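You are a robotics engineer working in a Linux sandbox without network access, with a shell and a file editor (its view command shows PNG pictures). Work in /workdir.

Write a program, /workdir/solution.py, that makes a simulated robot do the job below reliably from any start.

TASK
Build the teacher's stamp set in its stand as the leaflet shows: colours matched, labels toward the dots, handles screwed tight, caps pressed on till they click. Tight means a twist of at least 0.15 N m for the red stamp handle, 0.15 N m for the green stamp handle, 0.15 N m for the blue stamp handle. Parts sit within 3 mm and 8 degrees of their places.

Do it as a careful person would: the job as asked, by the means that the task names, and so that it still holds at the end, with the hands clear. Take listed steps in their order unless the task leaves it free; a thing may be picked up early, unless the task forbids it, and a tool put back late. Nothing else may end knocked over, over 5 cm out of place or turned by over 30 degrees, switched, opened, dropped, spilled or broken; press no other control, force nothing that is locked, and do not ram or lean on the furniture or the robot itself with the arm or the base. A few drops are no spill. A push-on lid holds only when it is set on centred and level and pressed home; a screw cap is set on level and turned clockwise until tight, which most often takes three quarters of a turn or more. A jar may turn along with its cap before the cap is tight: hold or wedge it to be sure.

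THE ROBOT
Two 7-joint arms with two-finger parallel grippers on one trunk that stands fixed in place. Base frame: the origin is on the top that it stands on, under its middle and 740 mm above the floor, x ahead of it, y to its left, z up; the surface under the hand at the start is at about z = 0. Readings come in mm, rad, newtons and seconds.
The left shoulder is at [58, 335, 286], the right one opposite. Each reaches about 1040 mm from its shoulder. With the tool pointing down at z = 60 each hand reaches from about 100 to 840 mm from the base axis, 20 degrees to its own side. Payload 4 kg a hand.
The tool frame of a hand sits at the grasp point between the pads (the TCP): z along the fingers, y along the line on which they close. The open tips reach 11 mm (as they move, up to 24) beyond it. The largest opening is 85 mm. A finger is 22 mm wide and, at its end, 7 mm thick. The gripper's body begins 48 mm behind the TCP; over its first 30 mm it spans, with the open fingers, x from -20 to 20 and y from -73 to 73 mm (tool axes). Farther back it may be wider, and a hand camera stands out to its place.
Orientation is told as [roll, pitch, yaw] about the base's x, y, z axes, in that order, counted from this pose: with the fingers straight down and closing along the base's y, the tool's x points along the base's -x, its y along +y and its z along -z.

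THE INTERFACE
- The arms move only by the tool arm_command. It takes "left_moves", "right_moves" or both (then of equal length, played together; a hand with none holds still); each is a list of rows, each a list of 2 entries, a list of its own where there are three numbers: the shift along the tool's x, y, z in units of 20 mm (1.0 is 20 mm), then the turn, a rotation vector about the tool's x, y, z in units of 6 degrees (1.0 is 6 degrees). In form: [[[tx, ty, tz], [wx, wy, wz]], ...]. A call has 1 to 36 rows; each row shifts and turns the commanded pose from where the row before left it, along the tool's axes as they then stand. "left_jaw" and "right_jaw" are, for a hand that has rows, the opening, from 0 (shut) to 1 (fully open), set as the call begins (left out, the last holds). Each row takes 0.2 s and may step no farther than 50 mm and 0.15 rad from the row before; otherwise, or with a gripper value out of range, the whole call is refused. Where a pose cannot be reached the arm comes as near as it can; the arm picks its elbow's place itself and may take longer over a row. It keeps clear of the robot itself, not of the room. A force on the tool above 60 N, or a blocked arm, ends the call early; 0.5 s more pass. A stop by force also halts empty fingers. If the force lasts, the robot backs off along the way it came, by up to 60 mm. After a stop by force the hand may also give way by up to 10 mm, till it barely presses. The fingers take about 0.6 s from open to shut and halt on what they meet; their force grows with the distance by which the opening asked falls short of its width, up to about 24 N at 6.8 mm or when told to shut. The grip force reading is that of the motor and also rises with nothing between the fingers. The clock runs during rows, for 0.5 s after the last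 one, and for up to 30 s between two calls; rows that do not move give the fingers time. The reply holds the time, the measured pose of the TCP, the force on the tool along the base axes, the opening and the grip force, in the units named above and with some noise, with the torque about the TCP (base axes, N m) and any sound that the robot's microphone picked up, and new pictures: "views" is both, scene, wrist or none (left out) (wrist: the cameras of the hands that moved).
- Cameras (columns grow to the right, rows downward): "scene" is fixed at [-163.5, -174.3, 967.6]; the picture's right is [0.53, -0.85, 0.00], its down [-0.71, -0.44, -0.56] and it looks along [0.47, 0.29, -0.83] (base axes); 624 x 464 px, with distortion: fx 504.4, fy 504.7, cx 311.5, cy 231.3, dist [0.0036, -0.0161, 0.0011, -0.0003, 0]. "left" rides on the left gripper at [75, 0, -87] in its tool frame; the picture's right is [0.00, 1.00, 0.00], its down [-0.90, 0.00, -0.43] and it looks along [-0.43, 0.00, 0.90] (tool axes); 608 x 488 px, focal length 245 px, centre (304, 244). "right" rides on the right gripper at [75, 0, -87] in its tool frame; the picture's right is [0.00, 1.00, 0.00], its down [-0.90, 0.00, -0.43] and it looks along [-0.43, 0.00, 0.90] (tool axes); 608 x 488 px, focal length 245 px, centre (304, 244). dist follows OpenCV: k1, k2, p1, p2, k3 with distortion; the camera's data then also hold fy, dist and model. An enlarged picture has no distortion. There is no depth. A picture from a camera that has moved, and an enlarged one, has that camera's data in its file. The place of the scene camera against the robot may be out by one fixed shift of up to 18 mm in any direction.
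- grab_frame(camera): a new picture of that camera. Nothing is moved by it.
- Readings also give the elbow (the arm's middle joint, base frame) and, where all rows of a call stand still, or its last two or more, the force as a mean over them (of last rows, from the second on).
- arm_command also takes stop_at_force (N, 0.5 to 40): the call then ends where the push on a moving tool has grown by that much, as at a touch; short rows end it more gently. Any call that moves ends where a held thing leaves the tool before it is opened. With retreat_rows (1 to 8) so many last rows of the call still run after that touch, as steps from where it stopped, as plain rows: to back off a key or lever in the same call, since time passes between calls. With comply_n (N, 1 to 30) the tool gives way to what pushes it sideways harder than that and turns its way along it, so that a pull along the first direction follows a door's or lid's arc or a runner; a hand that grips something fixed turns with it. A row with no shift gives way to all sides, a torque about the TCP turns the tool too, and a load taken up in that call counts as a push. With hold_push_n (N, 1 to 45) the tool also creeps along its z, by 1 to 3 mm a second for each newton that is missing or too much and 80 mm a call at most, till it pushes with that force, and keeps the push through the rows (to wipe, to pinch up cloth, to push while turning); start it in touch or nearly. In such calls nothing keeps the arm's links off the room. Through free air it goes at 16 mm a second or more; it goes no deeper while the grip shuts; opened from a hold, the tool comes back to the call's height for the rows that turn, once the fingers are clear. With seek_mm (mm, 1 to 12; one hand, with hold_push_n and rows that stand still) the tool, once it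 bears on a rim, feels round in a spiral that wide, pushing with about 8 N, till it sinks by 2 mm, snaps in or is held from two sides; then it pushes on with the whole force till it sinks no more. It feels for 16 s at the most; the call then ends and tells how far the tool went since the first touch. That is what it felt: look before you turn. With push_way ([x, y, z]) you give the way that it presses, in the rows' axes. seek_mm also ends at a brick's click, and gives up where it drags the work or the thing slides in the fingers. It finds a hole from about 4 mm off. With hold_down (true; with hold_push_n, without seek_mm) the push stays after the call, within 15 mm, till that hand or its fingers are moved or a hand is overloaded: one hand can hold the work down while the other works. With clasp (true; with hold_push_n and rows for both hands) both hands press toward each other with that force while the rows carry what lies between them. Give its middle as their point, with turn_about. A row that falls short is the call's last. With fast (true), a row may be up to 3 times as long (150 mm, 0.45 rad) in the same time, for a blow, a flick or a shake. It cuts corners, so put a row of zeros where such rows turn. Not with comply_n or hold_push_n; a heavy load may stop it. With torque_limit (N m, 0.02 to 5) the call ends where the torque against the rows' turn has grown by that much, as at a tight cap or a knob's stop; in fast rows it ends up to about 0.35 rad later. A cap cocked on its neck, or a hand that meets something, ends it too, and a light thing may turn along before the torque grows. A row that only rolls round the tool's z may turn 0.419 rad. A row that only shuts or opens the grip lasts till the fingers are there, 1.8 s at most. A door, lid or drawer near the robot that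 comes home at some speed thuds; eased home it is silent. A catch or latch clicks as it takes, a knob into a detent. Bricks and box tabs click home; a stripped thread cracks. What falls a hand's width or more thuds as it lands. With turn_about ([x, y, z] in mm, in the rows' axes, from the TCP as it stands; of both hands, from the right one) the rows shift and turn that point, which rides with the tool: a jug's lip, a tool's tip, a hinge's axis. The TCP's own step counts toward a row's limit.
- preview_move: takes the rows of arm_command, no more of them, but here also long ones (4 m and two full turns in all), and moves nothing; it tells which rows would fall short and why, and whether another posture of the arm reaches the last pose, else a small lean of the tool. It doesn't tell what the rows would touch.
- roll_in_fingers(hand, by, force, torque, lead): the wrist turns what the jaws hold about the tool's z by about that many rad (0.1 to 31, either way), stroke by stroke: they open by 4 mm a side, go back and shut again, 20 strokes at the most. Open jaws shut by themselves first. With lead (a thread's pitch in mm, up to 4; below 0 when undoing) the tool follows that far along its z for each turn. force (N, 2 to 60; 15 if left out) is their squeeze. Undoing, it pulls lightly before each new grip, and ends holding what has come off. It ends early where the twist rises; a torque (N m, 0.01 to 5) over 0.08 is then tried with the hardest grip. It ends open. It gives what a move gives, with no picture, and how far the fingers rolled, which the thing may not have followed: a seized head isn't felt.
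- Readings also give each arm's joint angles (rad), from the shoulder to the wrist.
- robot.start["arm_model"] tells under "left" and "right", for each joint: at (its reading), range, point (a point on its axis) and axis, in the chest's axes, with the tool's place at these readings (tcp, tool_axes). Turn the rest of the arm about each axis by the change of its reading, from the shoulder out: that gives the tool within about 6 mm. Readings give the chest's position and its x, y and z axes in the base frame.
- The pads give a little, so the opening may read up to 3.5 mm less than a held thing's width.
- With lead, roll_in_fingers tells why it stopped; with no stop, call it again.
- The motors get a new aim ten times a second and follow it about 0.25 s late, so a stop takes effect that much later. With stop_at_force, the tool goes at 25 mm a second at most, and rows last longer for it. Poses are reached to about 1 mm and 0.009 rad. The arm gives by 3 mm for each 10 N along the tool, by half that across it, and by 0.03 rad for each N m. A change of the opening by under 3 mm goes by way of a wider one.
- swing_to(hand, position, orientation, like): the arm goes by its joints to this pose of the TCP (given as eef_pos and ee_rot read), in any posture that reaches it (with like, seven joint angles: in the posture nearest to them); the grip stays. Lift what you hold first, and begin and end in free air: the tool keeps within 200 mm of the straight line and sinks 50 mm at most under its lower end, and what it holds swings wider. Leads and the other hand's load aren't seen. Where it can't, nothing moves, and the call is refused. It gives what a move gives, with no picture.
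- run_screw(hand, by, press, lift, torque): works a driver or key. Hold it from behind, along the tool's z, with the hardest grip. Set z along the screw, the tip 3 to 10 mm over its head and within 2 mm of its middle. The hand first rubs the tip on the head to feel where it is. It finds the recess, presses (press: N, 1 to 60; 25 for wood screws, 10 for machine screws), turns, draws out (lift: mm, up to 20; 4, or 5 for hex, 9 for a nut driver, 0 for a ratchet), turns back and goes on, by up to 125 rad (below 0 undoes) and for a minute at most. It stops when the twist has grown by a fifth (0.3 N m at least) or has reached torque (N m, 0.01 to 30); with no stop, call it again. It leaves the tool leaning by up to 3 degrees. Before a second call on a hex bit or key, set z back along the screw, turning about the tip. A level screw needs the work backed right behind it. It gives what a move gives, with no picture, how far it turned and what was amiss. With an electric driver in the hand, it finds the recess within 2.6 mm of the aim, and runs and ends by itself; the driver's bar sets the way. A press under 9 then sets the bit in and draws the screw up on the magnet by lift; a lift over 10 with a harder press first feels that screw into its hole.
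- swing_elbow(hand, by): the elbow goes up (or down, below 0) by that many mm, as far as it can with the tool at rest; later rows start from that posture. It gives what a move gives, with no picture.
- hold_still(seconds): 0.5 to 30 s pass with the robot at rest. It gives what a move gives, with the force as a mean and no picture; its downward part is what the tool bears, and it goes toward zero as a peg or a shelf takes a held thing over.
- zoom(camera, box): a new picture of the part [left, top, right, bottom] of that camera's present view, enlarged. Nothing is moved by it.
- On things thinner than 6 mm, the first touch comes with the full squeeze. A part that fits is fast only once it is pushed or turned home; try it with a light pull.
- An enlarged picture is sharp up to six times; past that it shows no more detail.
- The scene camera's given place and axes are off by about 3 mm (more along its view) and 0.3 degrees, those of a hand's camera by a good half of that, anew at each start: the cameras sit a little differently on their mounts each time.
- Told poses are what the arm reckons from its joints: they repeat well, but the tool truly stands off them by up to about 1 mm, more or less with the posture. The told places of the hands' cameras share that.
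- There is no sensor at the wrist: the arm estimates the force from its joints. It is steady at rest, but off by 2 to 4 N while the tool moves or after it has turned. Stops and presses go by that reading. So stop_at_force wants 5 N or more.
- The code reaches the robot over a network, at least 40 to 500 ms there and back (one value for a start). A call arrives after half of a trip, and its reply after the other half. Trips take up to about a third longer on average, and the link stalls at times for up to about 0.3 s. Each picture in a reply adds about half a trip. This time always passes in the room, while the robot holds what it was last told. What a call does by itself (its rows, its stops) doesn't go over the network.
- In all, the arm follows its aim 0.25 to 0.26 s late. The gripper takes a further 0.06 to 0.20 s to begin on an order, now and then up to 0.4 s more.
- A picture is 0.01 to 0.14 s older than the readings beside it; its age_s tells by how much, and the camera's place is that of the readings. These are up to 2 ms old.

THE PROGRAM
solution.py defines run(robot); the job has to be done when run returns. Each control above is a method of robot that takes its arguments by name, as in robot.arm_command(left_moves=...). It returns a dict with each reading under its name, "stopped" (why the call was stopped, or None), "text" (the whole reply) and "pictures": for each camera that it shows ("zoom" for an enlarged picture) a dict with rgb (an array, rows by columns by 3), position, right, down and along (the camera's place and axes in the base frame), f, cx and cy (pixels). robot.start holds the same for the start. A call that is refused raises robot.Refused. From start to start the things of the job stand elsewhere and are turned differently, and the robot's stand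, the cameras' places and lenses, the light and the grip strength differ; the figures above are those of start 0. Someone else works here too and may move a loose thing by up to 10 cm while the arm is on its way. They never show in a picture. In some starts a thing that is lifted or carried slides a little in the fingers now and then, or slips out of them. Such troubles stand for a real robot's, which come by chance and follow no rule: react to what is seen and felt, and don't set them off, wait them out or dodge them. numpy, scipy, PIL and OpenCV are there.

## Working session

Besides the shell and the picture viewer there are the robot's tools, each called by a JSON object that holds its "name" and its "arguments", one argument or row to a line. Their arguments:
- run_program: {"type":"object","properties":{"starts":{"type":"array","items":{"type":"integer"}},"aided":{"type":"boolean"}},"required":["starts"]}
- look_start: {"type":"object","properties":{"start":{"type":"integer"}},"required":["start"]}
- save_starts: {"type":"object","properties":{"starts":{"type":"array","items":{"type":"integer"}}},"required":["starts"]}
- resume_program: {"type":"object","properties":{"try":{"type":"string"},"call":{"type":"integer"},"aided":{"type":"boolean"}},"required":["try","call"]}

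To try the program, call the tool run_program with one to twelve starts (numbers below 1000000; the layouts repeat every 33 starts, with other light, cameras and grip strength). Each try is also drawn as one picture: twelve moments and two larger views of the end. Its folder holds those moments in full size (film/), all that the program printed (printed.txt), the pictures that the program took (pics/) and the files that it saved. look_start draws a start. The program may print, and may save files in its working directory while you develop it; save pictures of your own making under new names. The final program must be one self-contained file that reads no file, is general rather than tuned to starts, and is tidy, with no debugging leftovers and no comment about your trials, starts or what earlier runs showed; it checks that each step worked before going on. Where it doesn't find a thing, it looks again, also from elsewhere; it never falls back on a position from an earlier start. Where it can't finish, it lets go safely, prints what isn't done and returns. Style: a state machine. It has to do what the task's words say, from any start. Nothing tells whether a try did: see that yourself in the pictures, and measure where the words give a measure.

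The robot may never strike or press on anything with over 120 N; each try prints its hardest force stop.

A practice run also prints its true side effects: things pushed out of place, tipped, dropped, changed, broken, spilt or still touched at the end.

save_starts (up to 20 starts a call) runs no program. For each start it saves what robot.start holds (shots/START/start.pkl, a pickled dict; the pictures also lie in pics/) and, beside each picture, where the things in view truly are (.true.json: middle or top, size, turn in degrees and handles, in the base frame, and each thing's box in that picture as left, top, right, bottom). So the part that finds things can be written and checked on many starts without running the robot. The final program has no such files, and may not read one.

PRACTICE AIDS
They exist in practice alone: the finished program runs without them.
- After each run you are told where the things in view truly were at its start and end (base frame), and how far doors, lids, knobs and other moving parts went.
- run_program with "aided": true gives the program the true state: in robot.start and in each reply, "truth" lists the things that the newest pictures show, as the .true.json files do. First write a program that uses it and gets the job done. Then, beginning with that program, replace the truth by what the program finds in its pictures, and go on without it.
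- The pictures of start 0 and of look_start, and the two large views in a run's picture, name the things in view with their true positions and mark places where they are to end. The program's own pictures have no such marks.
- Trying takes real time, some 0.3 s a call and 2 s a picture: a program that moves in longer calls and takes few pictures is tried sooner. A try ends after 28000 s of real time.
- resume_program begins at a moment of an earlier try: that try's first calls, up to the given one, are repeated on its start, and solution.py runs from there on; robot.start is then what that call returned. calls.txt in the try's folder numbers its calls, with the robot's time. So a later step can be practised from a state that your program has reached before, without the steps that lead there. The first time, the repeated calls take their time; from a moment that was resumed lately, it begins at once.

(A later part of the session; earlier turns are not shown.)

```bash
cd /workdir && cat src/20_arm.py src/60_world.py
```

```text
# -------------------------------------------------------------------------------------------------------- arms

STILL_ROW = [[0.0, 0.0, 0.0], [0.0, 0.0, 0.0]]
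MAX_ROWS = 36


def row_between(A, B):
    step = inverse(A) @ B
    return [(step[:3, 3] / 20.0).tolist(), (np.degrees(turn_vector(step[:3, :3])) / 6.0).tolist()]


def subdivided(start, path, step=45.0, angle=0.14):
    """The poses of a path, with more put in so that no step is too long for a row."""
    out = []
    for goal in path:
        distance, spin = gap(start, goal)
        count = int(max(1, np.ceil(distance / step), np.ceil(spin / angle)))
        out += [between(start, goal, (k + 1) / count) for k in range(count)]
        start = goal
    return out


class Chain:
    """The joints of an arm. The robot turns them as little as it can, so the elbow's way can be foreseen."""

    def __init__(self, model, chest):
        self.readings = np.array(model["at"])
        self.points, self.axes = apply(chest, model["point"]), model["axis"] @ chest[:3, :3].T
        self.tool = chest @ pose(model["tcp"], np.array(model["tool_axes"]).T)

    def at(self, joints):
        """The tool's pose, and a point and the axis of each joint."""
        T, points, axes = np.eye(4), [], []
        for point, axis, rotation in zip(self.points, self.axes, turn(self.axes * (joints - self.readings)[:, None])):
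            points.append(apply(T, point))
            axes.append(T[:3, :3] @ axis)
            T = T @ pose(point - rotation @ point, rotation)
        return T @ self.tool, np.array(points), np.array(axes)

    def elbows(self, joints, path):
        for goal in path:
            for _ in range(3):
                T, points, axes = self.at(joints)
                slopes = np.vstack([np.cross(axes, T[:3, 3] - points).T / 1000.0, axes.T])
                miss = np.append((goal[:3, 3] - T[:3, 3]) / 1000.0, turn_vector(goal[:3, :3] @ T[:3, :3].T))
                joints = joints + np.linalg.lstsq(slopes, miss, rcond=0.01)[0]
            yield points[3]


class Arm:
    """One arm with its gripper and camera: readings, moves in absolute poses, and a rough model of its reach."""

    def __init__(self, robot, side):
        self.robot, self.side = robot, side
        start = robot.start
        self.chain = Chain(start["arm_model"][side], pose(start["chest position"], np.array(start["chest axes"]).T))
        points, axes, tool = self.chain.points, self.chain.axes, self.chain.tool
        self.shoulder = np.array([points[0][0], points[0][1], points[1][2]])
        self.upper_length = np.linalg.norm(points[3] - points[1])
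        self.fore_length = np.linalg.norm(points[5] - points[3])
        self.hand_length = np.linalg.norm(tool[:3, 3] - points[5])
        self.turn_sign, self.roll_sign = np.sign(axes[0, 2]), -np.sign(axes[6] @ tool[:3, 2])
        self.inward = -np.sign(self.shoulder[1])
        self.heard = []
        self.read(start)
        self.aim = self.pose
        self.camera = Camera(start["pictures"][side], self.pose)

    def read(self, reply):
        side = self.side
        self.pose = pose(reply[side + "_eef_pos"],
                         Rotation.from_euler("xyz", reply[side + "_ee_rot"]).as_matrix() @ TOOL_DOWN)
        self.opening = reply[side + "_opening"]
        self.joints, self.elbow = np.array(reply[side + "_joint angles"]), np.array(reply[side + "_elbow"])
        self.stopped = reply["stopped"] or ""
        self.heard += [line for line in reply["text"].splitlines() if line.startswith("heard")]

    def move(self, path=(), opening=None, still=0, step=45.0, **options):
        """Follows poses by straight lines. True if the tool got there and the call was not stopped."""
        poses = subdivided(self.aim, path, step) + [None] * still
        while poses:
            batch, poses = poses[:MAX_ROWS], poses[MAX_ROWS:]
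            rows = []
            for goal in batch:
                rows.append(STILL_ROW if goal is None else row_between(self.aim, goal))
                self.aim = self.aim if goal is None else goal
            arguments = dict(options, **{self.side + "_moves": rows})
            if opening is not None:
                arguments[self.side + "_jaw"] = float(np.clip(opening / FULL_OPENING, 0.0, 1.0))
            self.read(self.robot.arm_command(**arguments))
            distance, spin = gap(self.aim, self.pose)
            if self.stopped or distance > 1.8 or spin > 0.015:
                self.aim = self.pose
            if self.stopped or distance > 6.0 or spin > 0.04:
                return False
        return True

    def set_fingers(self, opening):
        self.move(opening=opening, still=4)

    def roll(self, by, **options):
        """Turns what the fingers hold, stroke by stroke. Gives the angle that they rolled."""
        reply = self.robot.roll_in_fingers(hand=self.side, by=by, **options)
        self.read(reply)
        self.aim = self.pose
        return reply["fingers rolled"]

    def raise_elbow(self):
        rise = self.elbow_of(self.pose)[2] - self.elbow[2]
        if rise > 3.0:
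            self.read(self.robot.swing_elbow(hand=self.side, by=float(rise + 5.0)))
            self.aim = self.pose

    def unwind(self):
        """Swings the joints back to their usual posture; the tool ends where it was."""
        like = [self.turn_sign * self.heading(self.pose), 0.3, 0.0, 1.5, 0.0, 1.4, self.roll_sign * self.split(self.pose)[1]]
        angles = Rotation.from_matrix(self.pose[:3, :3] @ TOOL_DOWN).as_euler("xyz")
        with contextlib.suppress(self.robot.Refused):
            self.read(self.robot.swing_to(hand=self.side, position=self.pose[:3, 3].tolist(), orientation=angles.tolist(),
                                          like=[float(angle) for angle in like]))
        self.aim = self.pose

    def in_reach(self, path):
        """Asks the robot whether it can follow the poses from where it stands."""
        poses = [self.aim] + path[::-1][::1 + len(path) // MAX_ROWS][::-1]
        rows = [row_between(A, B) for A, B in zip(poses, poses[1:])]
        try:
            return "fall short" not in self.robot.preview_move(**{self.side + "_moves": rows})["text"]
        except self.robot.Refused:
            return False

    def wrist_of(self, T):
        return T[:3, 3] - self.hand_length * T[:3, 2]

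    def heading(self, T):
        wrist = self.wrist_of(T) - self.shoulder
        return np.arctan2(wrist[1], wrist[0])

    def split(self, T):
        """A tool orientation as lean and twist; at twist 0 the camera stands away from the shoulder."""
        lean = swing(-UP, T[:3, 2])
        level = turn(-lean) @ T[:3, :3]
        return lean, wrapped(np.arctan2(level[1, 0], level[0, 0]) - self.heading(T))

    def joined(self, position, lean, twist):
        T = pose(position, turn(lean) @ TOOL_DOWN)
        return pose(position, turn(lean) @ yawed(self.heading(T) + np.pi + twist) @ TOOL_DOWN)

    def elbow_of(self, T):
        line = self.wrist_of(T) - self.shoulder
        span = np.linalg.norm(line)
        along = (span ** 2 + self.upper_length ** 2 - self.fore_length ** 2) / (2 * span)
        line = line / span
        return (self.shoulder + along * line
                + np.sqrt(max(self.upper_length ** 2 - along ** 2, 0.0)) * unit(UP - line[2] * line))

    def strain(self, T):
        """0 for an easy pose, growing toward the joints' ends; infinite beyond them."""
        wrist = self.wrist_of(T)
        span = np.linalg.norm(wrist - self.shoulder)
        longest = self.upper_length + self.fore_length
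        bend = np.arccos(np.clip(np.dot(unit(wrist - self.elbow_of(T)), T[:3, 2]), -1.0, 1.0))
        twist = abs(self.split(T)[1])
        if not 0.345 * longest < span < 0.985 * longest or bend > 1.95 or twist > 2.65:
            return np.inf
        return (max(0.0, 0.43 - span / longest) * 12 + max(0.0, span / longest - 0.92) * 15
                + max(0.0, bend - 1.6) * 2 + max(0.0, twist - 1.8))

    def station(self, bearing, radius, height, twist):
        """A pose with the fingers down, at a bearing from the shoulder that counts from ahead toward the other arm."""
        way = np.array([np.cos(bearing), self.inward * np.sin(bearing)])
        return self.joined([*(self.shoulder[:2] + radius * way), height], np.zeros(3), self.inward * twist)

    def present_twist(self):
        """The twist, on the side of the last joint's dead zone where the arm really is."""
        twist = self.split(self.aim)[1]
        if abs(twist) > 2.4 and twist * self.roll_sign * self.joints[6] < -4.0:
            twist -= 2 * np.pi * np.sign(twist)
        return twist

    def sweep(self, start, goal, bow):
        """Poses on a bowed way to a goal that keep the wrist off the shoulder and out of the last joint's dead zone."""
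        lean_a, twist_a = self.split(start)[0], self.present_twist()
        lean_b, twist_b = self.split(goal)
        a, b = start[:3, 3], goal[:3, 3]
        spin = abs(twist_b - twist_a + wrapped(self.heading(goal) - self.heading(start)))
        count = int(np.ceil(max((np.linalg.norm(b - a) + 2 * np.linalg.norm(bow)) / 40.0,
                                np.hypot(spin, np.linalg.norm(lean_b - lean_a)) / 0.13, 1.0)))
        nearest = min([300.0] + [np.linalg.norm((self.wrist_of(T) - self.shoulder)[:2]) for T in (start, goal)])
        poses = []
        for step in np.linspace(0.0, 1.0, count + 1)[1:-1]:
            share = (1 - np.cos(np.pi * step)) / 2 if np.any(bow) else step
            position = a + share * (b - a) + np.sin(np.pi * step) * bow
            lean = lean_a + share * (lean_b - lean_a)
            out = (position + self.hand_length * turn(lean) @ UP - self.shoulder) * [1.0, 1.0, 0.0]
            position = position + unit(out) * max(0.0, nearest - np.linalg.norm(out))
            poses.append(self.joined(position, lean, twist_a + share * (twist_b - twist_a)))
        return poses + [goal]

    def look(self, at=None, reach=0.0):
        """A picture: the whole one, or one enlarged to show so many mm around a point."""
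        if at is None:
            return View(self.robot.grab_frame(camera=self.side)["pictures"][self.side], self.camera, self.opening)
        camera = self.camera
        local = apply(inverse(self.pose @ camera.mount), at)
        half = camera.size / 2 * np.clip(2 * camera.f * reach / local[2] / camera.size[1], 1 / 5.9, 0.99)
        middle = np.clip(camera.size / 2 + camera.f * local[:2] / local[2], half, camera.size - half)
        box = [int(round(value)) for value in (*(middle - half), *(middle + half))]
        return View(self.robot.zoom(camera=self.side, box=box)["pictures"]["zoom"], camera, self.opening)


# ---------------------------------------------------------------------------------------- what is on the table

HIGHEST = 290.0
TALL = 65.0
MAP_CELL = 8.0
MAP = np.stack(np.broadcast_arrays(np.arange(-200.0, 1150.0, MAP_CELL)[:, None], np.arange(-900.0, 950.0, MAP_CELL), 0.0),
               axis=-1)


def balls(points, radius):
    """Obstacles are rows of x, y, z and a radius."""
    return np.column_stack([points, np.full(len(points), radius)])


def rod(start, end, radius):
    count = 2 + int(np.linalg.norm(np.subtract(end, start)) / (0.5 * radius))
    return balls(np.linspace(start, end, count), radius)


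def thinned(points, cell, least):
    """The mean of the points in each cube that holds at least so many."""
    _, index, counts = np.unique(np.floor(points / cell), axis=0, return_inverse=True, return_counts=True)
    sums = np.column_stack([np.bincount(index.ravel(), points[:, axis], len(counts)) for axis in range(3)])
    return (sums / counts[:, None])[counts >= least]


MAST = np.vstack([rod((0, 0, 0), (0, 0, 50), 50.0), rod((0, 0, 100), (-130, 0, 600), 30.0),
                  balls(lattice((-110, -18, 100), (58, 18, 100), 12.0), 12.0)])


class Leaflet:
    """The steep sheet among the tall points, filled up to a whole tent."""

    def __init__(self, points):
        self.frame, self.balls = None, np.zeros((0, 4))
        if len(points) < 200:
            return
        chance, on = np.random.default_rng(0), np.zeros(len(points), bool)
        for a, b, c in chance.choice(points, (400, 3)):
            normal = unit(np.cross(b - a, c - a))
            near = np.abs((points - a) @ normal) < 4.0
            if 0.15 < abs(normal[2]) < 0.7 and near.sum() > on.sum():
                on = near
        if on.sum() < 150:
            return
        middle = points[on].mean(axis=0)
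        normal = np.linalg.svd(points[on] - middle, full_matrices=False)[2][2]
        normal *= np.sign(normal[2])
        back = -unit(normal * [1, 1, 0])
        self.slope = normal[2] / np.hypot(*normal[:2])
        self.frame = pose(middle - middle[2] * (UP + self.slope * back), np.column_stack([np.cross(back, UP), back, UP]))
        along = np.sort(apply(inverse(self.frame), points[on])[:, 0])
        along = max(np.split(along, 1 + np.flatnonzero(np.diff(along) > 30.0)), key=len)
        self.ends = along[2] - 5.0, along[-3] + 5.0
        sheet = lattice((self.ends[0], 0, 0), (self.ends[1], 0, 270), 12.0)
        sheet[:, 1] = self.slope * sheet[:, 2]
        rear = lattice((self.ends[0], 270 * self.slope, 0), (self.ends[1], 200, 270), 25.0)
        self.balls = balls(apply(self.frame, np.vstack([sheet, rear])), 3.0)

    def covers(self, point):
        if self.frame is None:
            return False
        along, back, height = apply(inverse(self.frame), point)
        return self.ends[0] < along < self.ends[1] and (self.slope - 0.25) * height - 4.0 < back < 200.0


@dataclass(eq=False)
class Hint:
    """A low patch of colour that may be a part."""
    colour: str
    point: np.ndarray
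    areas: list = field(default_factory=list)
    kind: Kind = None
    visits: int = 0


class World:
    """The table, the obstacles, the stand with what is in it, and hints to the loose parts."""

    def __init__(self):
        self.stand = None
        self.placed = []
        self.edges = np.zeros((0, 3))
        self.leaflet = Leaflet(self.edges)
        self.seen = np.zeros(MAP.shape[:2], bool)
        self.table = np.zeros(MAP.shape[:2], bool)
        self.inland = np.zeros(MAP.shape[:2])
        self.hints = []

    def add_station(self, views):
        """Takes in three whole pictures from one station."""
        for view in views:
            self.seen |= ~view.lookup(view.fingers, view.project(MAP), True)
            self.table |= view.lookup(view.masks["table"] & ~view.fingers, view.project(MAP), False)
        self.measure_table()
        pixels, points = edge_points(views, HIGHEST)
        self.edges = np.vstack([self.edges, thinned(points[points[:, 2] > 4.0], 6.0, 3)])
        self.leaflet = Leaflet(self.edges[self.edges[:, 2] > 40.0])
        self.add_hints(views[0], pixels, points[:, 2])

    def measure_table(self):
        """Works out how far each spot lies inside the table's rim."""
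        pieces = patches(ndimage.binary_opening(self.table, iterations=2), 1, 2)
        top = np.zeros(self.table.shape, np.uint8)
        if pieces:
            cv2.fillConvexPoly(top, cv2.convexHull(np.argwhere(max(pieces, key=np.sum))[:, ::-1].astype(np.int32)), 1)
        self.inland = MAP_CELL * (ndimage.distance_transform_edt(top) - ndimage.distance_transform_edt(1 - top))

    def inside_rim(self, point):
        cell = np.clip(np.round((point[:2] - MAP[0, 0, :2]) / MAP_CELL).astype(int), 0, np.array(MAP.shape[:2]) - 1)
        return self.inland[tuple(cell)]

    def is_table(self, point, radius):
        """Whether most of a disc was seen to be table."""
        disc = np.linalg.norm(MAP[..., :2] - point[:2], axis=-1) < radius
        return self.table[disc].sum() > max(0.6 * self.seen[disc].sum(), 0.2 * disc.sum())

    def add_hints(self, view, pixels=np.zeros((0, 2), int), heights=np.zeros(0)):
        """Notes the coloured patches of a picture; the heights of some pixels may be known."""
        hidden = view.fingers | view.drawn(self.placed_solids(self.stand), 3)
        if not len(heights) and self.leaflet.frame is not None:
            hidden |= view.drawn([self.leaflet.balls[:, :3]])
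        for colour in POCKETS:
            for patch in patches(view.masks["faint " + colour] & ~hidden, 6, 4):
                known = heights[cv2.dilate(patch.astype(np.uint8), np.ones((5, 5)))[pixels[:, 1], pixels[:, 0]] > 0]
                height = np.median(known) if len(known) > 5 else 12.0
                pixel = np.argwhere(patch).mean(axis=0)[::-1]
                point, ray = view.on_level(pixel, height), view.rays(pixel)
                area = patch.sum() * (np.linalg.norm(point - view.pose[:3, 3]) / view.f) ** 2 / np.linalg.norm(ray) ** 3
                if -12.0 < height < 115.0 and 20.0 < area < 6000.0:
                    self.hint_at(colour, point).areas.append(area)

    def hint_at(self, colour, point):
        for hint in self.hints:
            if hint.colour == colour and np.linalg.norm((hint.point - point)[:2]) < 22.0:
                return hint
        self.hints.append(Hint(colour, point))
        return self.hints[-1]

    def may_be_loose(self, colour, point):
        """False for a patch that is a drawing on the leaflet, a dot, a part in its place, or off the table."""
        spots = [(*DOTS[colour], STAND_TOP)] if colour in DOTS else []
        spots += [(*POCKETS[colour][0], part.kind.seat + part.kind.middle[2]) for part in self.placed if part.colour == colour]
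        local = apply(inverse(self.stand), point)
        return (all(np.linalg.norm(local - spot) > 12.0 for spot in spots)
                and not self.leaflet.covers(point) and self.inside_rim(point) > -30.0)

    def best_hint(self, part):
        """The hint at which a part is likeliest to be, or None."""
        def doubt(hint):
            if hint.kind:
                return 1.2 * hint.visits + (-1.0 if hint.kind is part.kind else 4.0)
            size = abs(np.log(max(hint.areas) / part.kind.area)) if hint.areas else 0.8
            return 1.2 * hint.visits + size + 0.8 / max(len(hint.areas), 1)

        hints = [hint for hint in self.hints if hint.colour == part.colour and doubt(hint) < 3.9
                 and (hint.kind or self.may_be_loose(hint.colour, hint.point))]
        return min(hints, key=doubt, default=None)

    def take(self, part, point):
        """Forgets a part that was lifted from a point."""
        self.hints.remove(self.hint_at(part.colour, point))
        self.edges = self.edges[np.linalg.norm(self.edges - point, axis=1) > np.linalg.norm(np.ptp(part.kind.points, axis=0)) / 2]

    def expect(self, part, point):
        self.hints.append(Hint(part.colour, point, kind=part.kind))

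    def on_stand(self, points, margin):
        return (np.abs(apply(inverse(self.stand), points)[..., :2]) < STAND_HALF + margin).all(axis=-1)

    def placed_solids(self, stand):
        return [apply(part.place(stand), solid) for part in self.placed for solid in part.kind.solids]

    def obstacles(self):
        """Everything fixed or tall, and the stand with the parts in it."""
        found = [MAST, self.leaflet.balls]
        tall = self.edges[self.edges[:, 2] > TALL]
        if self.stand is not None:
            tall = tall[~self.on_stand(tall, 5.0) | (tall[:, 2] > 130.0)]
            found.append(balls(apply(self.stand, lattice((*-STAND_HALF, STAND_TOP), (*STAND_HALF, STAND_TOP), 8.0)), 0.0))
            for part in self.placed:
                for solid in part.kind.solids:
                    skin = solid if len(solid) > 8 else lattice(solid.min(axis=0), solid.max(axis=0), 9.0)
                    found.append(balls(apply(part.place(self.stand), skin), 0.5))
        return np.vstack(found + [balls(tall, 3.0)])
```

```bash
cd /workdir && cat src/10_base.py src/15_hand.py src/30_view.py src/45_edges.py
```

```text
"""Builds the teacher's stamp set in its stand: dies, mounts, handles, caps, ink pad.

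Lengths are in mm and angles in rad. A pose is a 4 x 4 matrix in the base frame, unless its name says otherwise.
"""
import contextlib
import heapq
import itertools
from collections import Counter
from dataclasses import dataclass, field
from functools import cached_property

import cv2
import numpy as np
from scipy import ndimage
from scipy.spatial import cKDTree
from scipy.spatial.transform import Rotation

UP = np.array([0.0, 0.0, 1.0])
TOOL_DOWN = np.diag([-1.0, 1.0, -1.0])


# ---------------------------------------------------------------------------------------------------- geometry

def turn(vector):
    """Rotation matrix of a rotation vector."""
    return Rotation.from_rotvec(vector).as_matrix()


def turn_vector(matrix):
    return Rotation.from_matrix(matrix).as_rotvec()


def yawed(angle):
    return turn([0.0, 0.0, angle])


def pose(position=(0.0, 0.0, 0.0), rotation=None):
    out = np.eye(4)
    out[:3, 3] = position
    if rotation is not None:
        out[:3, :3] = rotation
    return out


def inverse(T):
    return pose(-T[:3, :3].T @ T[:3, 3], T[:3, :3].T)


def apply(T, points):
    return np.asarray(points, float) @ T[:3, :3].T + T[:3, 3]


def shifted(T, by):
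    return pose(T[:3, 3] + by, T[:3, :3])


def unit(vector):
    return vector / max(np.linalg.norm(vector), 1e-9)


def wrapped(angle):
    return (angle + np.pi) % (2 * np.pi) - np.pi


def swing(start, end):
    """The shortest rotation vector that takes one direction to another."""
    axis = np.cross(start, end)
    if np.linalg.norm(axis) < 1e-6:
        axis = np.cross(start, [0.6, 0.8, 0.1])
    return unit(axis) * np.arccos(np.clip(np.dot(start, end), -1.0, 1.0))


def tilt_of(T):
    return np.arccos(np.clip(T[2, 2], -1.0, 1.0))


def yaw_of(T):
    """The turn about the vertical that is left when the tilt is taken out."""
    level = turn(swing(T[:3, 2], UP)) @ T[:3, :3]
    return np.arctan2(level[1, 0], level[0, 0])


def gap(A, B):
    """Distance and angle between two poses."""
    return np.linalg.norm(A[:3, 3] - B[:3, 3]), np.linalg.norm(turn_vector(A[:3, :3].T @ B[:3, :3]))


def between(A, B, share):
    spin = turn_vector(A[:3, :3].T @ B[:3, :3])
    return pose(A[:3, 3] + share * (B[:3, 3] - A[:3, 3]), A[:3, :3] @ turn(share * spin))


def lattice(low, high, pitch):
    return np.array(list(itertools.product(*[np.linspace(a, b, 1 + int(np.ceil((b - a) / pitch)))
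                                             for a, b in zip(low, high)])))


# ------------------------------------------------------------------------------------------ the shape of a hand

FULL_OPENING = 85.0


def tip_reach(opening):
    """How far the finger tips stand beyond the TCP."""
    return np.sqrt(57.5 ** 2 - (opening / 2 - 5.5) ** 2) - 33.0


def corners(low, high):
    return np.array(list(itertools.product(*zip(low, high))), float)


def finger_boxes(opening):
    """Pads, their supports and knuckles, and the palm, as opposite corners in the tool frame."""
    inner, tip = opening / 2, tip_reach(opening)
    left = [((-11, inner, tip - 38), (11, inner + 7.5, tip)),
            ((-8, inner, tip - 44), (8, inner + 14, tip - 6)),
            ((-16, inner, tip - 60), (16, inner + 32, tip - 40)),
            ((-19, 10, -95), (19, max(inner, 25.0) + 22, tip - 56))]
    right = [((low[0], -high[1], low[2]), (high[0], -low[1], high[2])) for low, high in left]
    return left + right + [((-20, -42, -95), (20, 42, -46))]


BODY_BOXES = [((-15, -70, -97), (15, 70, -76)), ((-36, -36, -150), (36, 36, -95)), ((30, -14, -120), (100, 14, -81)),
              ((-56, -16, -123), (-30, 16, -87)), ((30, -48, -172), (73, 48, -133))]
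LINK_RADIUS = 47.0


# ---------------------------------------------------------------------------------------------------- pictures

TABLE_TINT = np.array([0.95, 1.0, 0.87])
HUES = {"red": (-14, 11), "green": (100, 155), "blue": (208, 246), "purple": (254, 300), "wood": (13, 31)}


def camera_pose(picture):
    axes = np.stack([picture["right"], picture["down"], picture["along"]], axis=1)
    return pose(picture["position"], Rotation.from_matrix(axes).as_matrix())


def table_colour(rgb):
    """The colour of the table top: the greenest broad surface in the part of a picture above the fingers."""
    small = cv2.resize(rgb[:int(0.57 * len(rgb))].astype(np.float32), None, fx=0.25, fy=0.25,
                       interpolation=cv2.INTER_AREA).reshape(-1, 3) + 2.0
    small = small[small.mean(axis=1) > 0.5 * np.median(small.mean(axis=1))]
    greenness = np.log(small) @ [-0.6, 1.0, -0.4]
    low, high = np.percentile(greenness, [80, 92])
    return np.median(small[(greenness >= low) & (greenness <= high)], axis=0)


class Camera:
    """What is known about a hand's camera: its place on the tool, the error of that place, its white balance."""

    def __init__(self, picture, tool):
        self.mount = inverse(tool) @ camera_pose(picture)
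        self.fix = np.eye(4)
        self.f, self.size = picture["f"], np.array(picture["rgb"].shape[1::-1])
        self.tables = [table_colour(picture["rgb"])]

    def balance(self):
        return (TABLE_TINT / np.median(self.tables, axis=0)).astype(np.float32)


class View:
    """One picture of a hand's camera, whole or enlarged."""

    def __init__(self, picture, camera, opening):
        self.camera, self.opening = camera, opening
        self.rgb, self.told = picture["rgb"], camera_pose(picture)
        self.f, self.centre = picture["f"], np.array([picture["cx"], picture["cy"]]) - 0.5
        self.size = np.array(self.rgb.shape[1::-1])

    @property
    def pose(self):
        return self.told @ self.camera.fix

    @property
    def tool(self):
        return self.told @ inverse(self.camera.mount)

    def pixels(self, local):
        return self.centre + self.f * local[..., :2] / np.maximum(local[..., 2:], 1.0)

    def project(self, points):
        return self.pixels(apply(inverse(self.pose), points))

    def rays(self, pixels):
        flat = (np.asarray(pixels, float) - self.centre) / self.f
        return np.concatenate([flat, np.ones_like(flat[..., :1])], axis=-1) @ self.pose[:3, :3].T

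    def on_level(self, pixels, height):
        """Where the pixels' rays meet a level plane."""
        rays, eye = self.rays(pixels), self.pose[:3, 3]
        return eye + rays * ((height - eye[2]) / np.minimum(rays[..., 2], -0.05))[..., None]

    def level_homography(self, height):
        """Takes (x, y, 1) on a level plane to pixels."""
        T = inverse(self.pose)
        lens = np.array([[self.f, 0, self.centre[0]], [0, self.f, self.centre[1]], [0, 0, 1]])
        return lens @ np.column_stack([T[:3, 0], T[:3, 1], height * T[:3, 2] + T[:3, 3]])

    def lookup(self, image, pixels, outside):
        column, row = np.moveaxis(np.round(pixels).astype(int), -1, 0)
        inside = (column >= 0) & (column < self.size[0]) & (row >= 0) & (row < self.size[1])
        return np.where(inside, image[row * inside, column * inside], outside)

    def drawn(self, solids, grow=0):
        """A mask of convex solids, each given by points in the base frame."""
        mask = np.zeros(self.rgb.shape[:2], np.uint8)
        for points in solids:
            outline = cv2.convexHull(np.clip(self.project(points), -9000, 9000).astype(np.int32))
            cv2.fillConvexPoly(mask, outline, 1)
            if grow:
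                cv2.polylines(mask, [outline], True, 1, 2 * int(grow) + 1)
        return mask > 0

    @cached_property
    def fingers(self):
        boxes = [corners(np.subtract(low, 1.5), np.add(high, 1.5)) for low, high in finger_boxes(self.opening)]
        return self.drawn([apply(self.tool, box) for box in boxes], 2)

    @cached_property
    def colours(self):
        """The picture with the table as a known tint at brightness 1."""
        return (cv2.GaussianBlur(self.rgb.astype(np.float32), (0, 0), 0.7) + 2.0) * self.camera.balance()

    @cached_property
    def masks(self):
        hue, strength, value = np.moveaxis(cv2.cvtColor(self.colours, cv2.COLOR_RGB2HSV), -1, 0)
        hue = (hue + 30) % 360 - 30
        lit = value * strength > 0.07
        masks = {}
        for name, (low, high) in HUES.items():
            masks["faint " + name] = (hue > low) & (hue < high) & (strength > 0.2) & lit
            masks[name] = masks["faint " + name] & (strength > 0.3)
        smooth = np.log(cv2.GaussianBlur(self.colours, (0, 0), 1.5) / TABLE_TINT.astype(np.float32))
        masks["table"] = ((np.abs(smooth[..., 0] - smooth[..., 1]) < 0.035) & (np.abs(smooth[..., 2] - smooth[..., 1]) < 0.055)
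                          & (value > 0.3))
        masks["dark"] = (value < 0.2) | ((value < 0.65) & (smooth[..., 2] - smooth[..., 1] > 0.09)) | masks["purple"]
        return masks


# ------------------------------------------------------------------------------------------ fitting shapes to edges

def solve(residuals, spread, scale, rounds=8, start=None):
    """Robust least squares. Each unknown is expected within its spread of 0, each residual within the scale.

    Neighbouring residuals share their errors, so all together weigh no more than a few dozen.
    """
    spread = np.asarray(spread, float)
    x = np.zeros(len(spread)) if start is None else start / spread
    for _ in range(rounds):
        miss = residuals(x * spread) / scale
        slopes = np.column_stack([(residuals((x + 1e-3 * unit_step) * spread) / scale - miss) / 1e-3
                                  for unit_step in np.eye(len(x))])
        weighted = slopes.T / (1.0 + (miss / 2.0) ** 2) * min(1.0, 60.0 / max(len(miss), 1))
        step = np.linalg.solve(weighted @ slopes + np.eye(len(x)), weighted @ miss + x)
        x = x - step
        if np.abs(slopes @ step).max(initial=0.0) < 0.05:
            break
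    return x * spread


def nudged(T, x, middle=np.zeros(3), axes=np.eye(3)):
    """A pose shifted along some axes, and turned about them at a point of its own frame."""
    rotation = turn(axes @ x[3:6]) @ T[:3, :3]
    return pose(apply(T, middle) + axes @ x[:3] - rotation @ middle, rotation)


def normals(steps):
    """Unit vectors at right angles to steps in a picture."""
    return steps @ [[0.0, -1.0], [1.0, 0.0]] / np.maximum(np.linalg.norm(steps, axis=1, keepdims=True), 1e-9)


def summit(curves, near):
    """Where each curve peaks next to an index, between its samples, and how high; the height is 0 where it doesn't."""
    index = np.arange(len(curves))
    peak = near - 1 + curves[index[:, None], near[:, None] + [-1, 0, 1]].argmax(axis=1)
    before, top, after = (curves[index, peak + k] for k in (-1, 0, 1))
    exact = peak + 0.5 * (after - before) / np.maximum(2 * top - before - after, 1e-6)
    return exact, np.where((top >= before) & (top >= after), top, 0.0)


class Crossings:
    """Short lines of pixels across a shape's edges, and where on them the edges were found."""

    def __init__(self, view, T, spots, outs, width, hidden):
        self.view = view
        per_mm = view.f / max(apply(inverse(view.pose) @ T, spots)[:, 2].mean(), 50.0)
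        half = int(width * per_mm) + 3
        self.offsets = np.arange(-half, half + 1)
        self.nearness = np.exp(-0.5 * (self.offsets / (1.2 * width * per_mm)) ** 2)
        lines = view.project(apply(T, spots))[:, None] + self.offsets[:, None] * outs[:, None]
        self.free = ~view.lookup(hidden, lines, True).any(axis=1)
        self.due = ~view.lookup(view.fingers, lines, False).any(axis=1)
        self.colours = cv2.remap(view.colours, lines.astype(np.float32), None, cv2.INTER_CUBIC)
        self.spots, self.lines, self.outs, self.per_mm = spots, lines, outs, per_mm
        self.found = self.pixels = None

    def settle(self, strength, score, least):
        """Takes the peak of a strength nearest to the best score on each line as the edge."""
        score = (score * self.nearness)[:, 3:-3]
        exact, top = summit(strength, 3 + score.argmax(axis=1))
        self.found = self.free & (top > 0.0) & (score.max(axis=1) > least)
        self.pixels = self.lines[:, 0] + exact[:, None] * self.outs
        return self

    def misses(self, T):
        """By how many mm the edges lie outside the shape at a pose."""
        offsets = self.pixels - self.view.project(apply(T, self.spots))
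        return (offsets * self.outs).sum(axis=1)[self.found] / self.per_mm


def fit_edges(seek, T, middle, spread, widths, axes=np.eye(3), camera=None):
    """Fits a pose, and a camera's error if one is given, to edges sought ever more narrowly.

    All edges may seem a little swollen or shrunk. Gives the pose and the share of the edges in view that it meets.
    """
    x, spread = np.zeros(7), list(spread) + [0.1]
    if camera:
        spread += [2.0] * 3 + [0.004] * 3
        x = np.concatenate([x, camera.fix[:3, 3], turn_vector(camera.fix[:3, :3])])

    def residuals(x):
        if camera:
            camera.fix = nudged(np.eye(4), x[7:])
        now = nudged(T, x, middle, axes)
        return np.concatenate([each.misses(now) for each in crossings]) - x[6]

    for width in widths:
        crossings = seek(nudged(T, x, middle, axes), width)
        x = solve(residuals, spread, 0.2 * width, start=x)
        misses = residuals(x)
    met = (np.abs(misses) < 0.6 * widths[-1]) & np.concatenate([each.due[each.found] for each in crossings])
    sought = sum(max((each.free & each.due).sum(), 0.3 * len(each.free)) for each in crossings)
    return nudged(T, x, middle, axes), met.sum() / sought
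```

```bash
cd /workdir && cat src/50_stand.py src/55_parts.py src/40_stereo.py
```

```text
# --------------------------------------------------------------------------------------------- finding the stand

STAND_HALF, STAND_TOP, POCKET_FLOOR = np.array([80.0, 85.0]), 30.0, 22.0
POCKETS = {"red": ((-42.0, 52.0), (22.5, 15.5)), "green": ((42.0, 52.0), (22.5, 15.5)),
           "blue": ((-42.0, -32.0), (22.5, 15.5)), "purple": ((42.0, -40.0), (24.5, 24.5))}
DOTS = {"red": (-42.0, 18.0), "green": (42.0, 18.0), "blue": (-42.0, -66.0)}
DOT_RADIUS = 8.0
DOT_TO_WOOD = {"red": (-0.6, 0.7, 0.3), "green": (0.85, -0.5, -0.2), "blue": (0.65, 0.0, -0.75)}


def stand_edges():
    """Spots on the stand's edges, as rows: x, y, the way out (2), the change of colour on that way (3), is it outer."""
    rows = []

    def rectangle(middle, half, change, outer):
        for axis, side in itertools.product((0, 1), (-1.0, 1.0)):
            out = side * np.eye(2)[axis]
            for along in np.linspace(-1, 1, int(half[1 - axis] / 2)) * (half[1 - axis] - 4.0):
                rows.append([*(middle + out * half[axis] + along * np.eye(2)[1 - axis]), *out, *change, outer])

    rectangle(np.zeros(2), STAND_HALF, (0.1, 0.6, 0.8), 1)
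    for middle, half in POCKETS.values():
        rectangle(np.array(middle), half, (0.75, 0.55, 0.35), 0)
    for colour, middle in DOTS.items():
        for angle in np.linspace(0, 2 * np.pi, 20, endpoint=False):
            out = np.array([np.cos(angle), np.sin(angle)])
            rows.append([*(middle + DOT_RADIUS * out), *out, *DOT_TO_WOOD[colour], 0])
    return np.array(rows)


STAND_EDGES = stand_edges()


def cross_stand(view, stand, width, hidden):
    """Seeks the stand's edges in a picture; of its outer sides, those that face the camera are sought at the foot."""
    spots = np.column_stack([STAND_EDGES[:, :2], np.full(len(STAND_EDGES), STAND_TOP)])
    outs = np.column_stack([STAND_EDGES[:, 2:4], np.zeros(len(spots))])
    eye = apply(inverse(stand), view.pose[:3, 3])
    spots[(STAND_EDGES[:, 7] > 0) & (((eye - spots) * outs).sum(axis=1) > 0), 2] = 0.0
    along = view.project(apply(stand, spots + np.cross(outs, UP))) - view.project(apply(stand, spots))
    crossings = Crossings(view, stand, spots, normals(along), width, hidden)
    shades = (crossings.colours * STAND_EDGES[:, None, 4:7]).sum(axis=2)
    rise = np.gradient(shades, axis=1) / np.maximum(crossings.colours.mean(axis=(1, 2)), 0.02)[:, None]
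    return crossings.settle(rise, rise, 0.04)


def fit_stand(views, stand, covers, widths, give=0.01, camera=None):
    """Fits the stand, whose height may give; covers tells which solids hide it in a picture."""
    hidden = [view.fingers | view.drawn(covers(view, stand), 2) for view in views]
    return fit_edges(lambda T, width: [cross_stand(view, T, width, mask) for view, mask in zip(views, hidden)],
                     stand, np.zeros(3), [30.0, 30.0, give, 1e-5, 1e-5, 0.3], widths, camera=camera)


def guess_stands(views, middle, reach):
    """Matches the stand's wood and dots against the pictures as seen from above. Gives its four likeliest turns."""
    cell, half = 3.0, 48
    steps = np.arange(-int(reach / cell) - half, int(reach / cell) + half + 1) * cell
    ground = np.stack(np.broadcast_arrays(middle[0] + steps, middle[1] + steps[:, None], STAND_TOP), axis=-1)
    layers, seen = np.zeros(ground.shape[:2] + (4,), np.float32), np.full(ground.shape[:2], 1e-3)
    for view in views:
        pixels = view.project(ground)
        free = ~view.lookup(view.fingers, pixels, True)
        dots = np.stack([view.lookup(view.masks[colour], pixels, False) for colour in DOTS], axis=-1)
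        wood = np.where(dots.any(axis=-1), 0.0, 2.0 * view.lookup(view.masks["wood"], pixels, False) - 1.0)
        layers += free[..., None] * np.dstack([wood, dots])
        seen += free
    layers /= seen[..., None].astype(np.float32)
    offsets = np.stack(np.meshgrid(*[np.arange(-half, half + 1) * cell] * 2), axis=-1)
    matches = []
    for yaw in np.arange(72) * np.pi / 36:
        local = offsets @ yawed(yaw)[:2, :2]
        beyond = (np.abs(local) - STAND_HALF).max(axis=-1)
        pattern = [np.where(beyond < 0, 1.0, np.where(beyond < 20, -1.0, 0.0))]
        for dot in DOTS.values():
            apart = np.linalg.norm(local - dot, axis=-1)
            pattern.append(np.where(apart < DOT_RADIUS, 20.0, np.where(apart < 14.0, -5.0, 0.0)))
        match = cv2.matchTemplate(layers, np.dstack(pattern).astype(np.float32), cv2.TM_CCORR)
        _, score, _, (column, row) = cv2.minMaxLoc(match)
        matches.append((score, pose([*ground[row + half, column + half, :2], 0.0], yawed(yaw))))
    best = int(np.argmax([score for score, _ in matches]))
    return [matches[(best + quarter * 18) % 72][1] for quarter in range(4)]


# --------------------------------------------------------------------------------------------- finding the parts

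def rings(*profile):
    """Points of a round solid, from pairs of height and radius."""
    angles = np.linspace(0, 2 * np.pi, 32, endpoint=False)
    return np.array([(radius * np.cos(a), radius * np.sin(a), z) for z, radius in profile for a in angles])


def block(half_x, half_y, bottom, top, bevel=0.0):
    insets = bevel * (1.0 - np.eye(3)) if bevel else np.zeros((1, 3))
    return np.vstack([corners((-half_x, -half_y, bottom) + inset, (half_x, half_y, top) - inset) for inset in insets])


@dataclass(eq=False)
class Kind:
    """A kind of part. Its frame lies in the middle of its foot, with z up and x along its longer side."""
    name: str
    solids: list    # convex pieces
    painted: list   # those that show its colour
    round: bool
    area: float     # of its colour, seen from above
    waist: float    # height at which it is gripped
    bite: float     # how far the finger tips reach below the waist
    seat: float     # height of its foot when it is in its place
    rest: float     # the same before it is screwed or pressed home
    entry: float    # the same where it first meets what it goes into or onto
    turns: int      # in how many turns it fits its place

    @cached_property
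    def points(self):
        return np.vstack(self.solids)

    @cached_property
    def middle(self):
        return np.vstack(self.painted).mean(axis=0)


HANDLE_SOLIDS = [rings((0, 10.9), (14, 7.9)), rings((14, 7.9), (22, 7.9)),
                 rings((22, 7.9), (30, 14.3), (44, 14.3), (46, 13.2)), rings((46, 8), (50.8, 8), (52, 7.2))]
RUBBER, STUD = block(21.3, 14.3, 0, 3), rings((17, 3), (41, 3))
DIE = Kind("die", [block(22, 15, 0, 17), STUD], [block(21.8, 14.8, 3, 17, 0.5)], False, 1400, 13, 3, 22, 22, 30, 2)
MOUNT = Kind("mount", [block(26, 19, 0, 19)], [block(25.9, 18.9, 0, 19, 0.5)], False, 2100, 12, 6, 34, 34, 63, 1)
HANDLE = Kind("handle", HANDLE_SOLIDS, HANDLE_SOLIDS, True, 900, 37, 9, 53, 56, 63, 16)
CAP = Kind("cap", [rings((0, 13), (12, 13))], [rings((0, 12.8), (11.4, 12.8), (12, 12.2))], True, 280, 7, 4, 99, 100, 105, 16)
PAD = Kind("ink pad", [block(24, 24, 0, 22)], [rings((22, 16.9))], False, 900, 15, 4, 22, 22, 30, 4)
PAD_BOX = block(23.7, 23.7, 0, 22, 1.1)
DISCS = {CAP: rings((12.35, 10.6)), PAD: PAD.painted[0]}
WAYS = np.array([(np.cos(a), np.sin(a)) for a in np.linspace(0, 2 * np.pi, 32, endpoint=False)])


@dataclass(frozen=True)
class Part:
    colour: str
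    kind: Kind

    def __str__(self):
        return self.kind.name if self.kind is PAD else f"{self.colour} {self.kind.name}"

    @property
    def painted(self):
        """The rubber of a die is red too."""
        return [RUBBER] + DIE.painted if self.kind is DIE and self.colour == "red" else self.kind.painted

    def faces(self, eye, sunk):
        """The outlines to trace from a point in the part's frame: solids, a colour, and the side that it is on."""
        solids, colour = ([PAD_BOX], "dark") if self.kind is PAD else (self.painted, self.colour)
        faces = [([np.maximum(solid, [-np.inf, -np.inf, sunk]) for solid in solids if solid[:, 2].max() > sunk], colour, 1)]
        if self.kind in DISCS and unit(eye - DISCS[self.kind].mean(axis=0))[2] > 0.3:
            faces.append(([DISCS[self.kind]], self.colour, 1 if self.kind is PAD else -1))
        return faces

    def place(self, stand, height=None):
        return stand @ pose([*POCKETS[self.colour][0], self.kind.seat if height is None else height])


class Outline:
    """How far a patch of a picture reaches in each way; ways in which it is cut off don't count."""

    def __init__(self, view, patch, cut):
        self.view = view
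        contours = cv2.findContours(patch.astype(np.uint8), cv2.RETR_EXTERNAL, cv2.CHAIN_APPROX_SIMPLE)[0]
        border = np.vstack(contours)[:, 0] if contours else np.zeros((1, 2))
        tips = border[(border @ WAYS.T).argmax(axis=0)]
        self.reach = (tips * WAYS).sum(axis=1) + 0.4
        self.free = ~view.lookup(cut, tips + 2.0 * WAYS, True) & bool(contours)
        self.middle = (border.min(axis=0) + border.max(axis=0)) / 2
        self.back = inverse(view.pose)

    def misses(self, points):
        """By how many mm the patch reaches beyond the points."""
        local = apply(self.back, points)
        beyond = self.reach - (self.view.pixels(local) @ WAYS.T).max(axis=0)
        return beyond[self.free] * local[:, 2].mean() / self.view.f


def patches(mask, least, join):
    """The connected patches of a mask that have at least so many pixels; gaps up to a width are bridged."""
    joined = ndimage.binary_fill_holes(cv2.dilate(mask.astype(np.uint8), np.ones((int(join) + 1,) * 2)))
    count, labels = cv2.connectedComponents(joined.astype(np.uint8))
    labels *= mask
    sizes = np.bincount(labels.ravel(), minlength=count)
    return [labels == label for label in range(1, count) if sizes[label] >= least]


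def meeting_point(outlines):
    """The point nearest to the rays through the outlines' middles, and how far the farthest ray passes from it."""
    eyes = [outline.view.pose[:3, 3] for outline in outlines]
    rays = [unit(outline.view.rays(outline.middle)) for outline in outlines]
    across = [np.eye(3) - np.outer(ray, ray) for ray in rays]
    point = np.linalg.lstsq(sum(across), sum(A @ eye for A, eye in zip(across, eyes)), rcond=None)[0]
    return point, max(np.linalg.norm(A @ (point - eye)) for A, eye in zip(across, eyes))


def matched_patches(views, colour):
    """Patches of one colour that show the same low thing in all pictures, each as its point and its outlines."""
    found = []
    for view in views:
        per_mm = view.f / view.pose[2, 3]
        found.append([Outline(view, patch, view.fingers)
                      for patch in patches(view.masks[colour] & ~view.fingers, 25 * per_mm ** 2, 3 * per_mm)])
    matches = []
    for first in found[0] if all(found) else []:
        def doubt(other):
            point, miss = meeting_point([first, other])
            return miss + 0.15 * max(0.0, abs(point[2] - 25.0) - 25.0)
        outlines = [first] + [min(others, key=doubt) for others in found[1:]]
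        point, miss = meeting_point(outlines)
        if miss < 8.0 and -20.0 < point[2] < 125.0:
            matches.append((point, outlines))
    return matches


def fit_outlines(pairs, T, middle, spread, scale):
    """Moves a pose till points match outlines. Gives the pose and the misfit."""
    def residuals(x):
        now = nudged(T, x, middle)
        return np.concatenate([outline.misses(apply(now, points)) for outline, points in pairs])

    x = solve(residuals, spread, scale)
    misses = residuals(x)
    return nudged(T, x, middle), np.mean(np.minimum(misses ** 2, 9.0)) ** 0.5 if len(misses) >= 12 else np.inf


def silhouette(view, T, solids):
    """Spots along the outline that convex solids make together in a picture, and the way out at each."""
    flats = [view.project(apply(T, solid)).astype(np.float32) for solid in solids]
    hulls = [cv2.convexHull(flat, returnPoints=False).ravel() for flat in flats]
    spots, outs = [], []
    for solid, flat, hull in zip(solids, flats, hulls):
        loop = np.append(hull, hull[0])
        walked = np.append(0.0, np.linalg.norm(np.diff(solid[loop], axis=0), axis=1).cumsum())
        side, share = np.divmod(np.interp(np.arange(0.5, walked[-1], 1.2), walked, np.arange(len(loop))), 1.0)
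        start, end = loop[side.astype(int)], loop[side.astype(int) + 1]
        points, out = solid[start] + share[:, None] * (solid[end] - solid[start]), normals(flat[end] - flat[start])
        outside = [all(other is flat or cv2.pointPolygonTest(other[rim], tuple(pixel), False) < 0
                       for other, rim in zip(flats, hulls)) for pixel in view.project(apply(T, points)) + 0.5 * out]
        spots.append(points[outside])
        outs.append(out[outside])
    return np.vstack(spots), np.vstack(outs)


def cross_part(view, T, width, hidden, solids, colour, side):
    """Seeks the outline of some solids, with a colour on the inner side (1) or on the outer side (-1)."""
    spots, outs = silhouette(view, T, solids)
    crossings = Crossings(view, T, spots, side * outs, width, hidden)
    light = ndimage.uniform_filter1d(crossings.colours.mean(axis=2), 5, axis=1)
    change = np.linalg.norm(np.gradient(crossings.colours, axis=1), axis=2) / np.sqrt(np.abs(light) + 0.1)
    painted = view.lookup(view.masks[colour], crossings.lines, False)
    return crossings.settle(change, change * (0.1 + np.roll(painted, 3, axis=1)) * (1.3 - np.roll(painted, -3, axis=1)), 0.02)


def trace(views, part, T, spread, widths, held=False, sunk=0.0):
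    """Fits a part closely to its edges, free by a spread in the base's axes or, if it is held, in the tool's."""
    def seek(now, width):
        return [cross_part(view, now, width, view.fingers & (part.kind is HANDLE or not held), *face) for view in views
                for face in part.faces(apply(inverse(now), view.pose[:3, 3]), sunk)]

    return fit_edges(seek, T, part.kind.middle, spread, widths, views[0].tool[:3, :3] if held else np.eye(3))


def resting_turns(kind):
    """Orientations from which a fit reaches every way in which a part can lie."""
    def fan(pitch, roll, count, span):
        return [yawed(span * k / count) @ turn([roll, pitch, 0.0]) for k in range(count)]

    if kind is PAD:
        return fan(0, 0, 3, np.pi / 2)
    if kind is HANDLE:
        return fan(0, 0, 1, 0) + fan(1.4, 0, 6, 2 * np.pi)
    if kind is CAP:
        return fan(0, 0, 1, 0) + fan(0.6, 0, 4, 2 * np.pi)
    return fan(0, 0, 4, np.pi) + fan(np.pi / 2, 0, 2, np.pi) + fan(0, np.pi / 2, 3, np.pi)


def dark_body(view, label):
    """The outline of the ink pad's black box around the middle of its label."""
    near = view.drawn([label + rings((-22, 38), (0, 38))])
    return Outline(view, view.masks["dark"] & near, ~near | view.fingers)


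def identify(point, outlines, colour):
    """The part and pose that explain some outlines best, and the share of its edges that the pictures show."""
    rough = []
    for kind in [PAD] if colour == "purple" else [DIE, MOUNT, HANDLE, CAP]:
        part = Part(colour, kind)
        pairs = [(outline, np.vstack(part.painted)) for outline in outlines]
        if kind is PAD:
            pairs += [(dark_body(outline.view, point), kind.points) for outline in outlines]
        for rotation in resting_turns(kind):
            T, _ = fit_outlines(pairs, pose(point, rotation) @ pose(-kind.middle), kind.middle, [8] * 3 + [0.2] * 3, 2.0)
            T, misfit = fit_outlines(pairs, T, kind.middle, [5] * 3 + [0.2] * 3, 0.4)
            rough.append((misfit + 0.1 * max(0.0, -3.0 - apply(T, kind.points)[:, 2].min()), part, T))
    rough.sort(key=lambda result: result[0])
    views, results = [outline.view for outline in outlines], []
    for misfit, part, T in rough[:4]:
        T, share = trace(views, part, T, [4.0] * 3 + [0.2] * 3, (4.0, 2.5, 1.5, 1.0))
        results.append((share - 0.1 * misfit, part, T, share))
        if share > 0.8:
            break
    return max(results, key=lambda result: result[0])[1:]


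def settled(views, part, T, share):
    """A fitted pose, made level if the pictures bear that out."""
    if tilt_of(T) > 0.2:
        return T
    level = nudged(T, np.append(np.zeros(3), swing(T[:3, 2], UP)), part.kind.middle)
    level, level_share = trace(views, part, level, [3.0, 3.0, 3.0, 1e-5, 1e-5, 0.1], (2.5, 1.5, 1.0))
    return level if level_share > share - 0.18 else T


def retrace(view, part, T):
    """Fits a part again where it was seen to lie."""
    rock = 0.05 if tilt_of(T) > 0.01 else 1e-5
    return trace([view], part, T, [3.0, 3.0, 1.0, rock, rock, 0.05], (6.0, 3.0, 1.5, 0.8))


def trace_held(view, part, T):
    """Fits a part between the fingers, where it can slide and swing. Gives the pose and the share of its edges met."""
    spread = [4.0, 1.0, 4.0, 0.003, 0.06, 0.003]
    results = [trace([view], part, T, spread, (3.0, 1.5, 0.8, 0.6), held=True)]

    def merit(result):
        return result[1] - 0.4 * gap(result[0], T)[1]

    for pitch, z, x in itertools.product((0.0, -0.3, 0.3), (0.0, 7.0), (0.0, -7.0, 7.0)):
        if max(map(merit, results)) < 0.86:
            start = nudged(T, np.array([x, 0.0, z, 0.0, pitch, 0.0]), part.kind.waist * UP, view.tool[:3, :3])
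            results.append(trace([view], part, start, spread, (6.0, 3.0, 1.5, 0.8, 0.6), held=True))
    return max(results, key=merit)


def label_side(view, part, T):
    """Which long side of a mount bears the printed label: -1 or 1 along its y, or 0 if the picture doesn't tell."""
    eye = apply(inverse(T), view.pose[:3, 3])
    side = np.sign(eye[1])
    pixels = view.project(apply(T, lattice((-18.0, 19.0 * side, 5.5), (18.0, 19.0 * side, 13.5), 0.5)))
    if unit(eye - [0.0, 19.0 * side, 9.5])[1] * side < 0.2 or view.lookup(view.fingers, pixels, True).any():
        return 0
    painted = view.lookup(view.masks["faint " + part.colour], pixels, False).mean()
    dark, light = np.percentile(view.lookup(view.colours.mean(axis=2), pixels, 0.0), [4, 80])
    if painted < 0.5 and dark < 0.7 * light:
        return side
    return -side if painted > 0.85 and dark > 0.7 * light else 0


# ------------------------------------------------------------------------------------------------ heights by stereo

def fine_detail(view):
    """The picture's fine structure, free of exposure."""
    level = np.log(cv2.GaussianBlur(view.rgb.astype(np.float32), (0, 0), 0.8) + 12.0)
    return level - cv2.GaussianBlur(level, (0, 0), 3.0)


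def edge_points(views, top):
    """Sweeps level planes through pictures taken side by side. Gives the first picture's edges as pixels and points."""
    first, others = views[0], views[1:]
    eye = first.pose[2, 3]
    base = max(np.linalg.norm(view.pose[:3, 3] - first.pose[:3, 3]) for view in others)
    nearness = np.arange(1.0 / (eye + 25.0) - 12.0 / (first.f * base), 1.0 / (eye - top), 0.8 / (first.f * base))
    details = [fine_detail(view) for view in views]
    slope = np.hypot(cv2.Sobel(details[0], cv2.CV_32F, 1, 0), cv2.Sobel(details[0], cv2.CV_32F, 0, 1)).max(axis=2)
    rows, columns = np.nonzero((slope > max(0.16, 3.0 * np.median(slope))) & ~first.fingers)
    size = tuple(first.size)
    costs = np.zeros((len(nearness), len(rows)), np.float32)
    for view, detail in zip(others, details[1:]):
        detail = np.where(view.fingers[..., None], np.float32(0.0), detail)
        for k, height in enumerate(eye - 1.0 / nearness):
            warp = view.level_homography(height) @ np.linalg.inv(first.level_homography(height))
            moved = cv2.warpPerspective(detail, warp, size, flags=cv2.INTER_LINEAR | cv2.WARP_INVERSE_MAP)
            miss = cv2.transform(cv2.absdiff(moved, details[0]), np.ones((1, 3)))
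            costs[k] += cv2.blur(miss, (7, 7))[rows, columns]
    index = np.arange(len(rows))
    best = np.clip(costs.argmin(axis=0), 1, len(nearness) - 2)
    before, least, after = (costs[best + k, index] for k in (-1, 0, 1))
    for k in range(-4, 5):
        costs[np.clip(best + k, 0, len(nearness) - 1), index] = np.inf
    energy = len(others) * cv2.blur(np.abs(details[0]).sum(axis=2), (7, 7))[rows, columns]
    sure = (least < 0.7 * costs.min(axis=0)) & (least < 0.6 * energy) & (least <= np.minimum(before, after))
    between_planes = best + 0.5 * (before - after) / np.maximum(np.maximum(before, after) - least, 1e-6)
    pixels = np.column_stack([columns, rows])[sure]
    heights = eye - 1.0 / np.interp(between_planes[sure], np.arange(len(nearness)), nearness)
    points = first.on_level(pixels, heights)
    reach = 12.0 * eye / first.f
    company = cKDTree(points).query_ball_point(points, reach / 2, return_length=True)
    return pixels[company >= 8], points[company >= 8]
```

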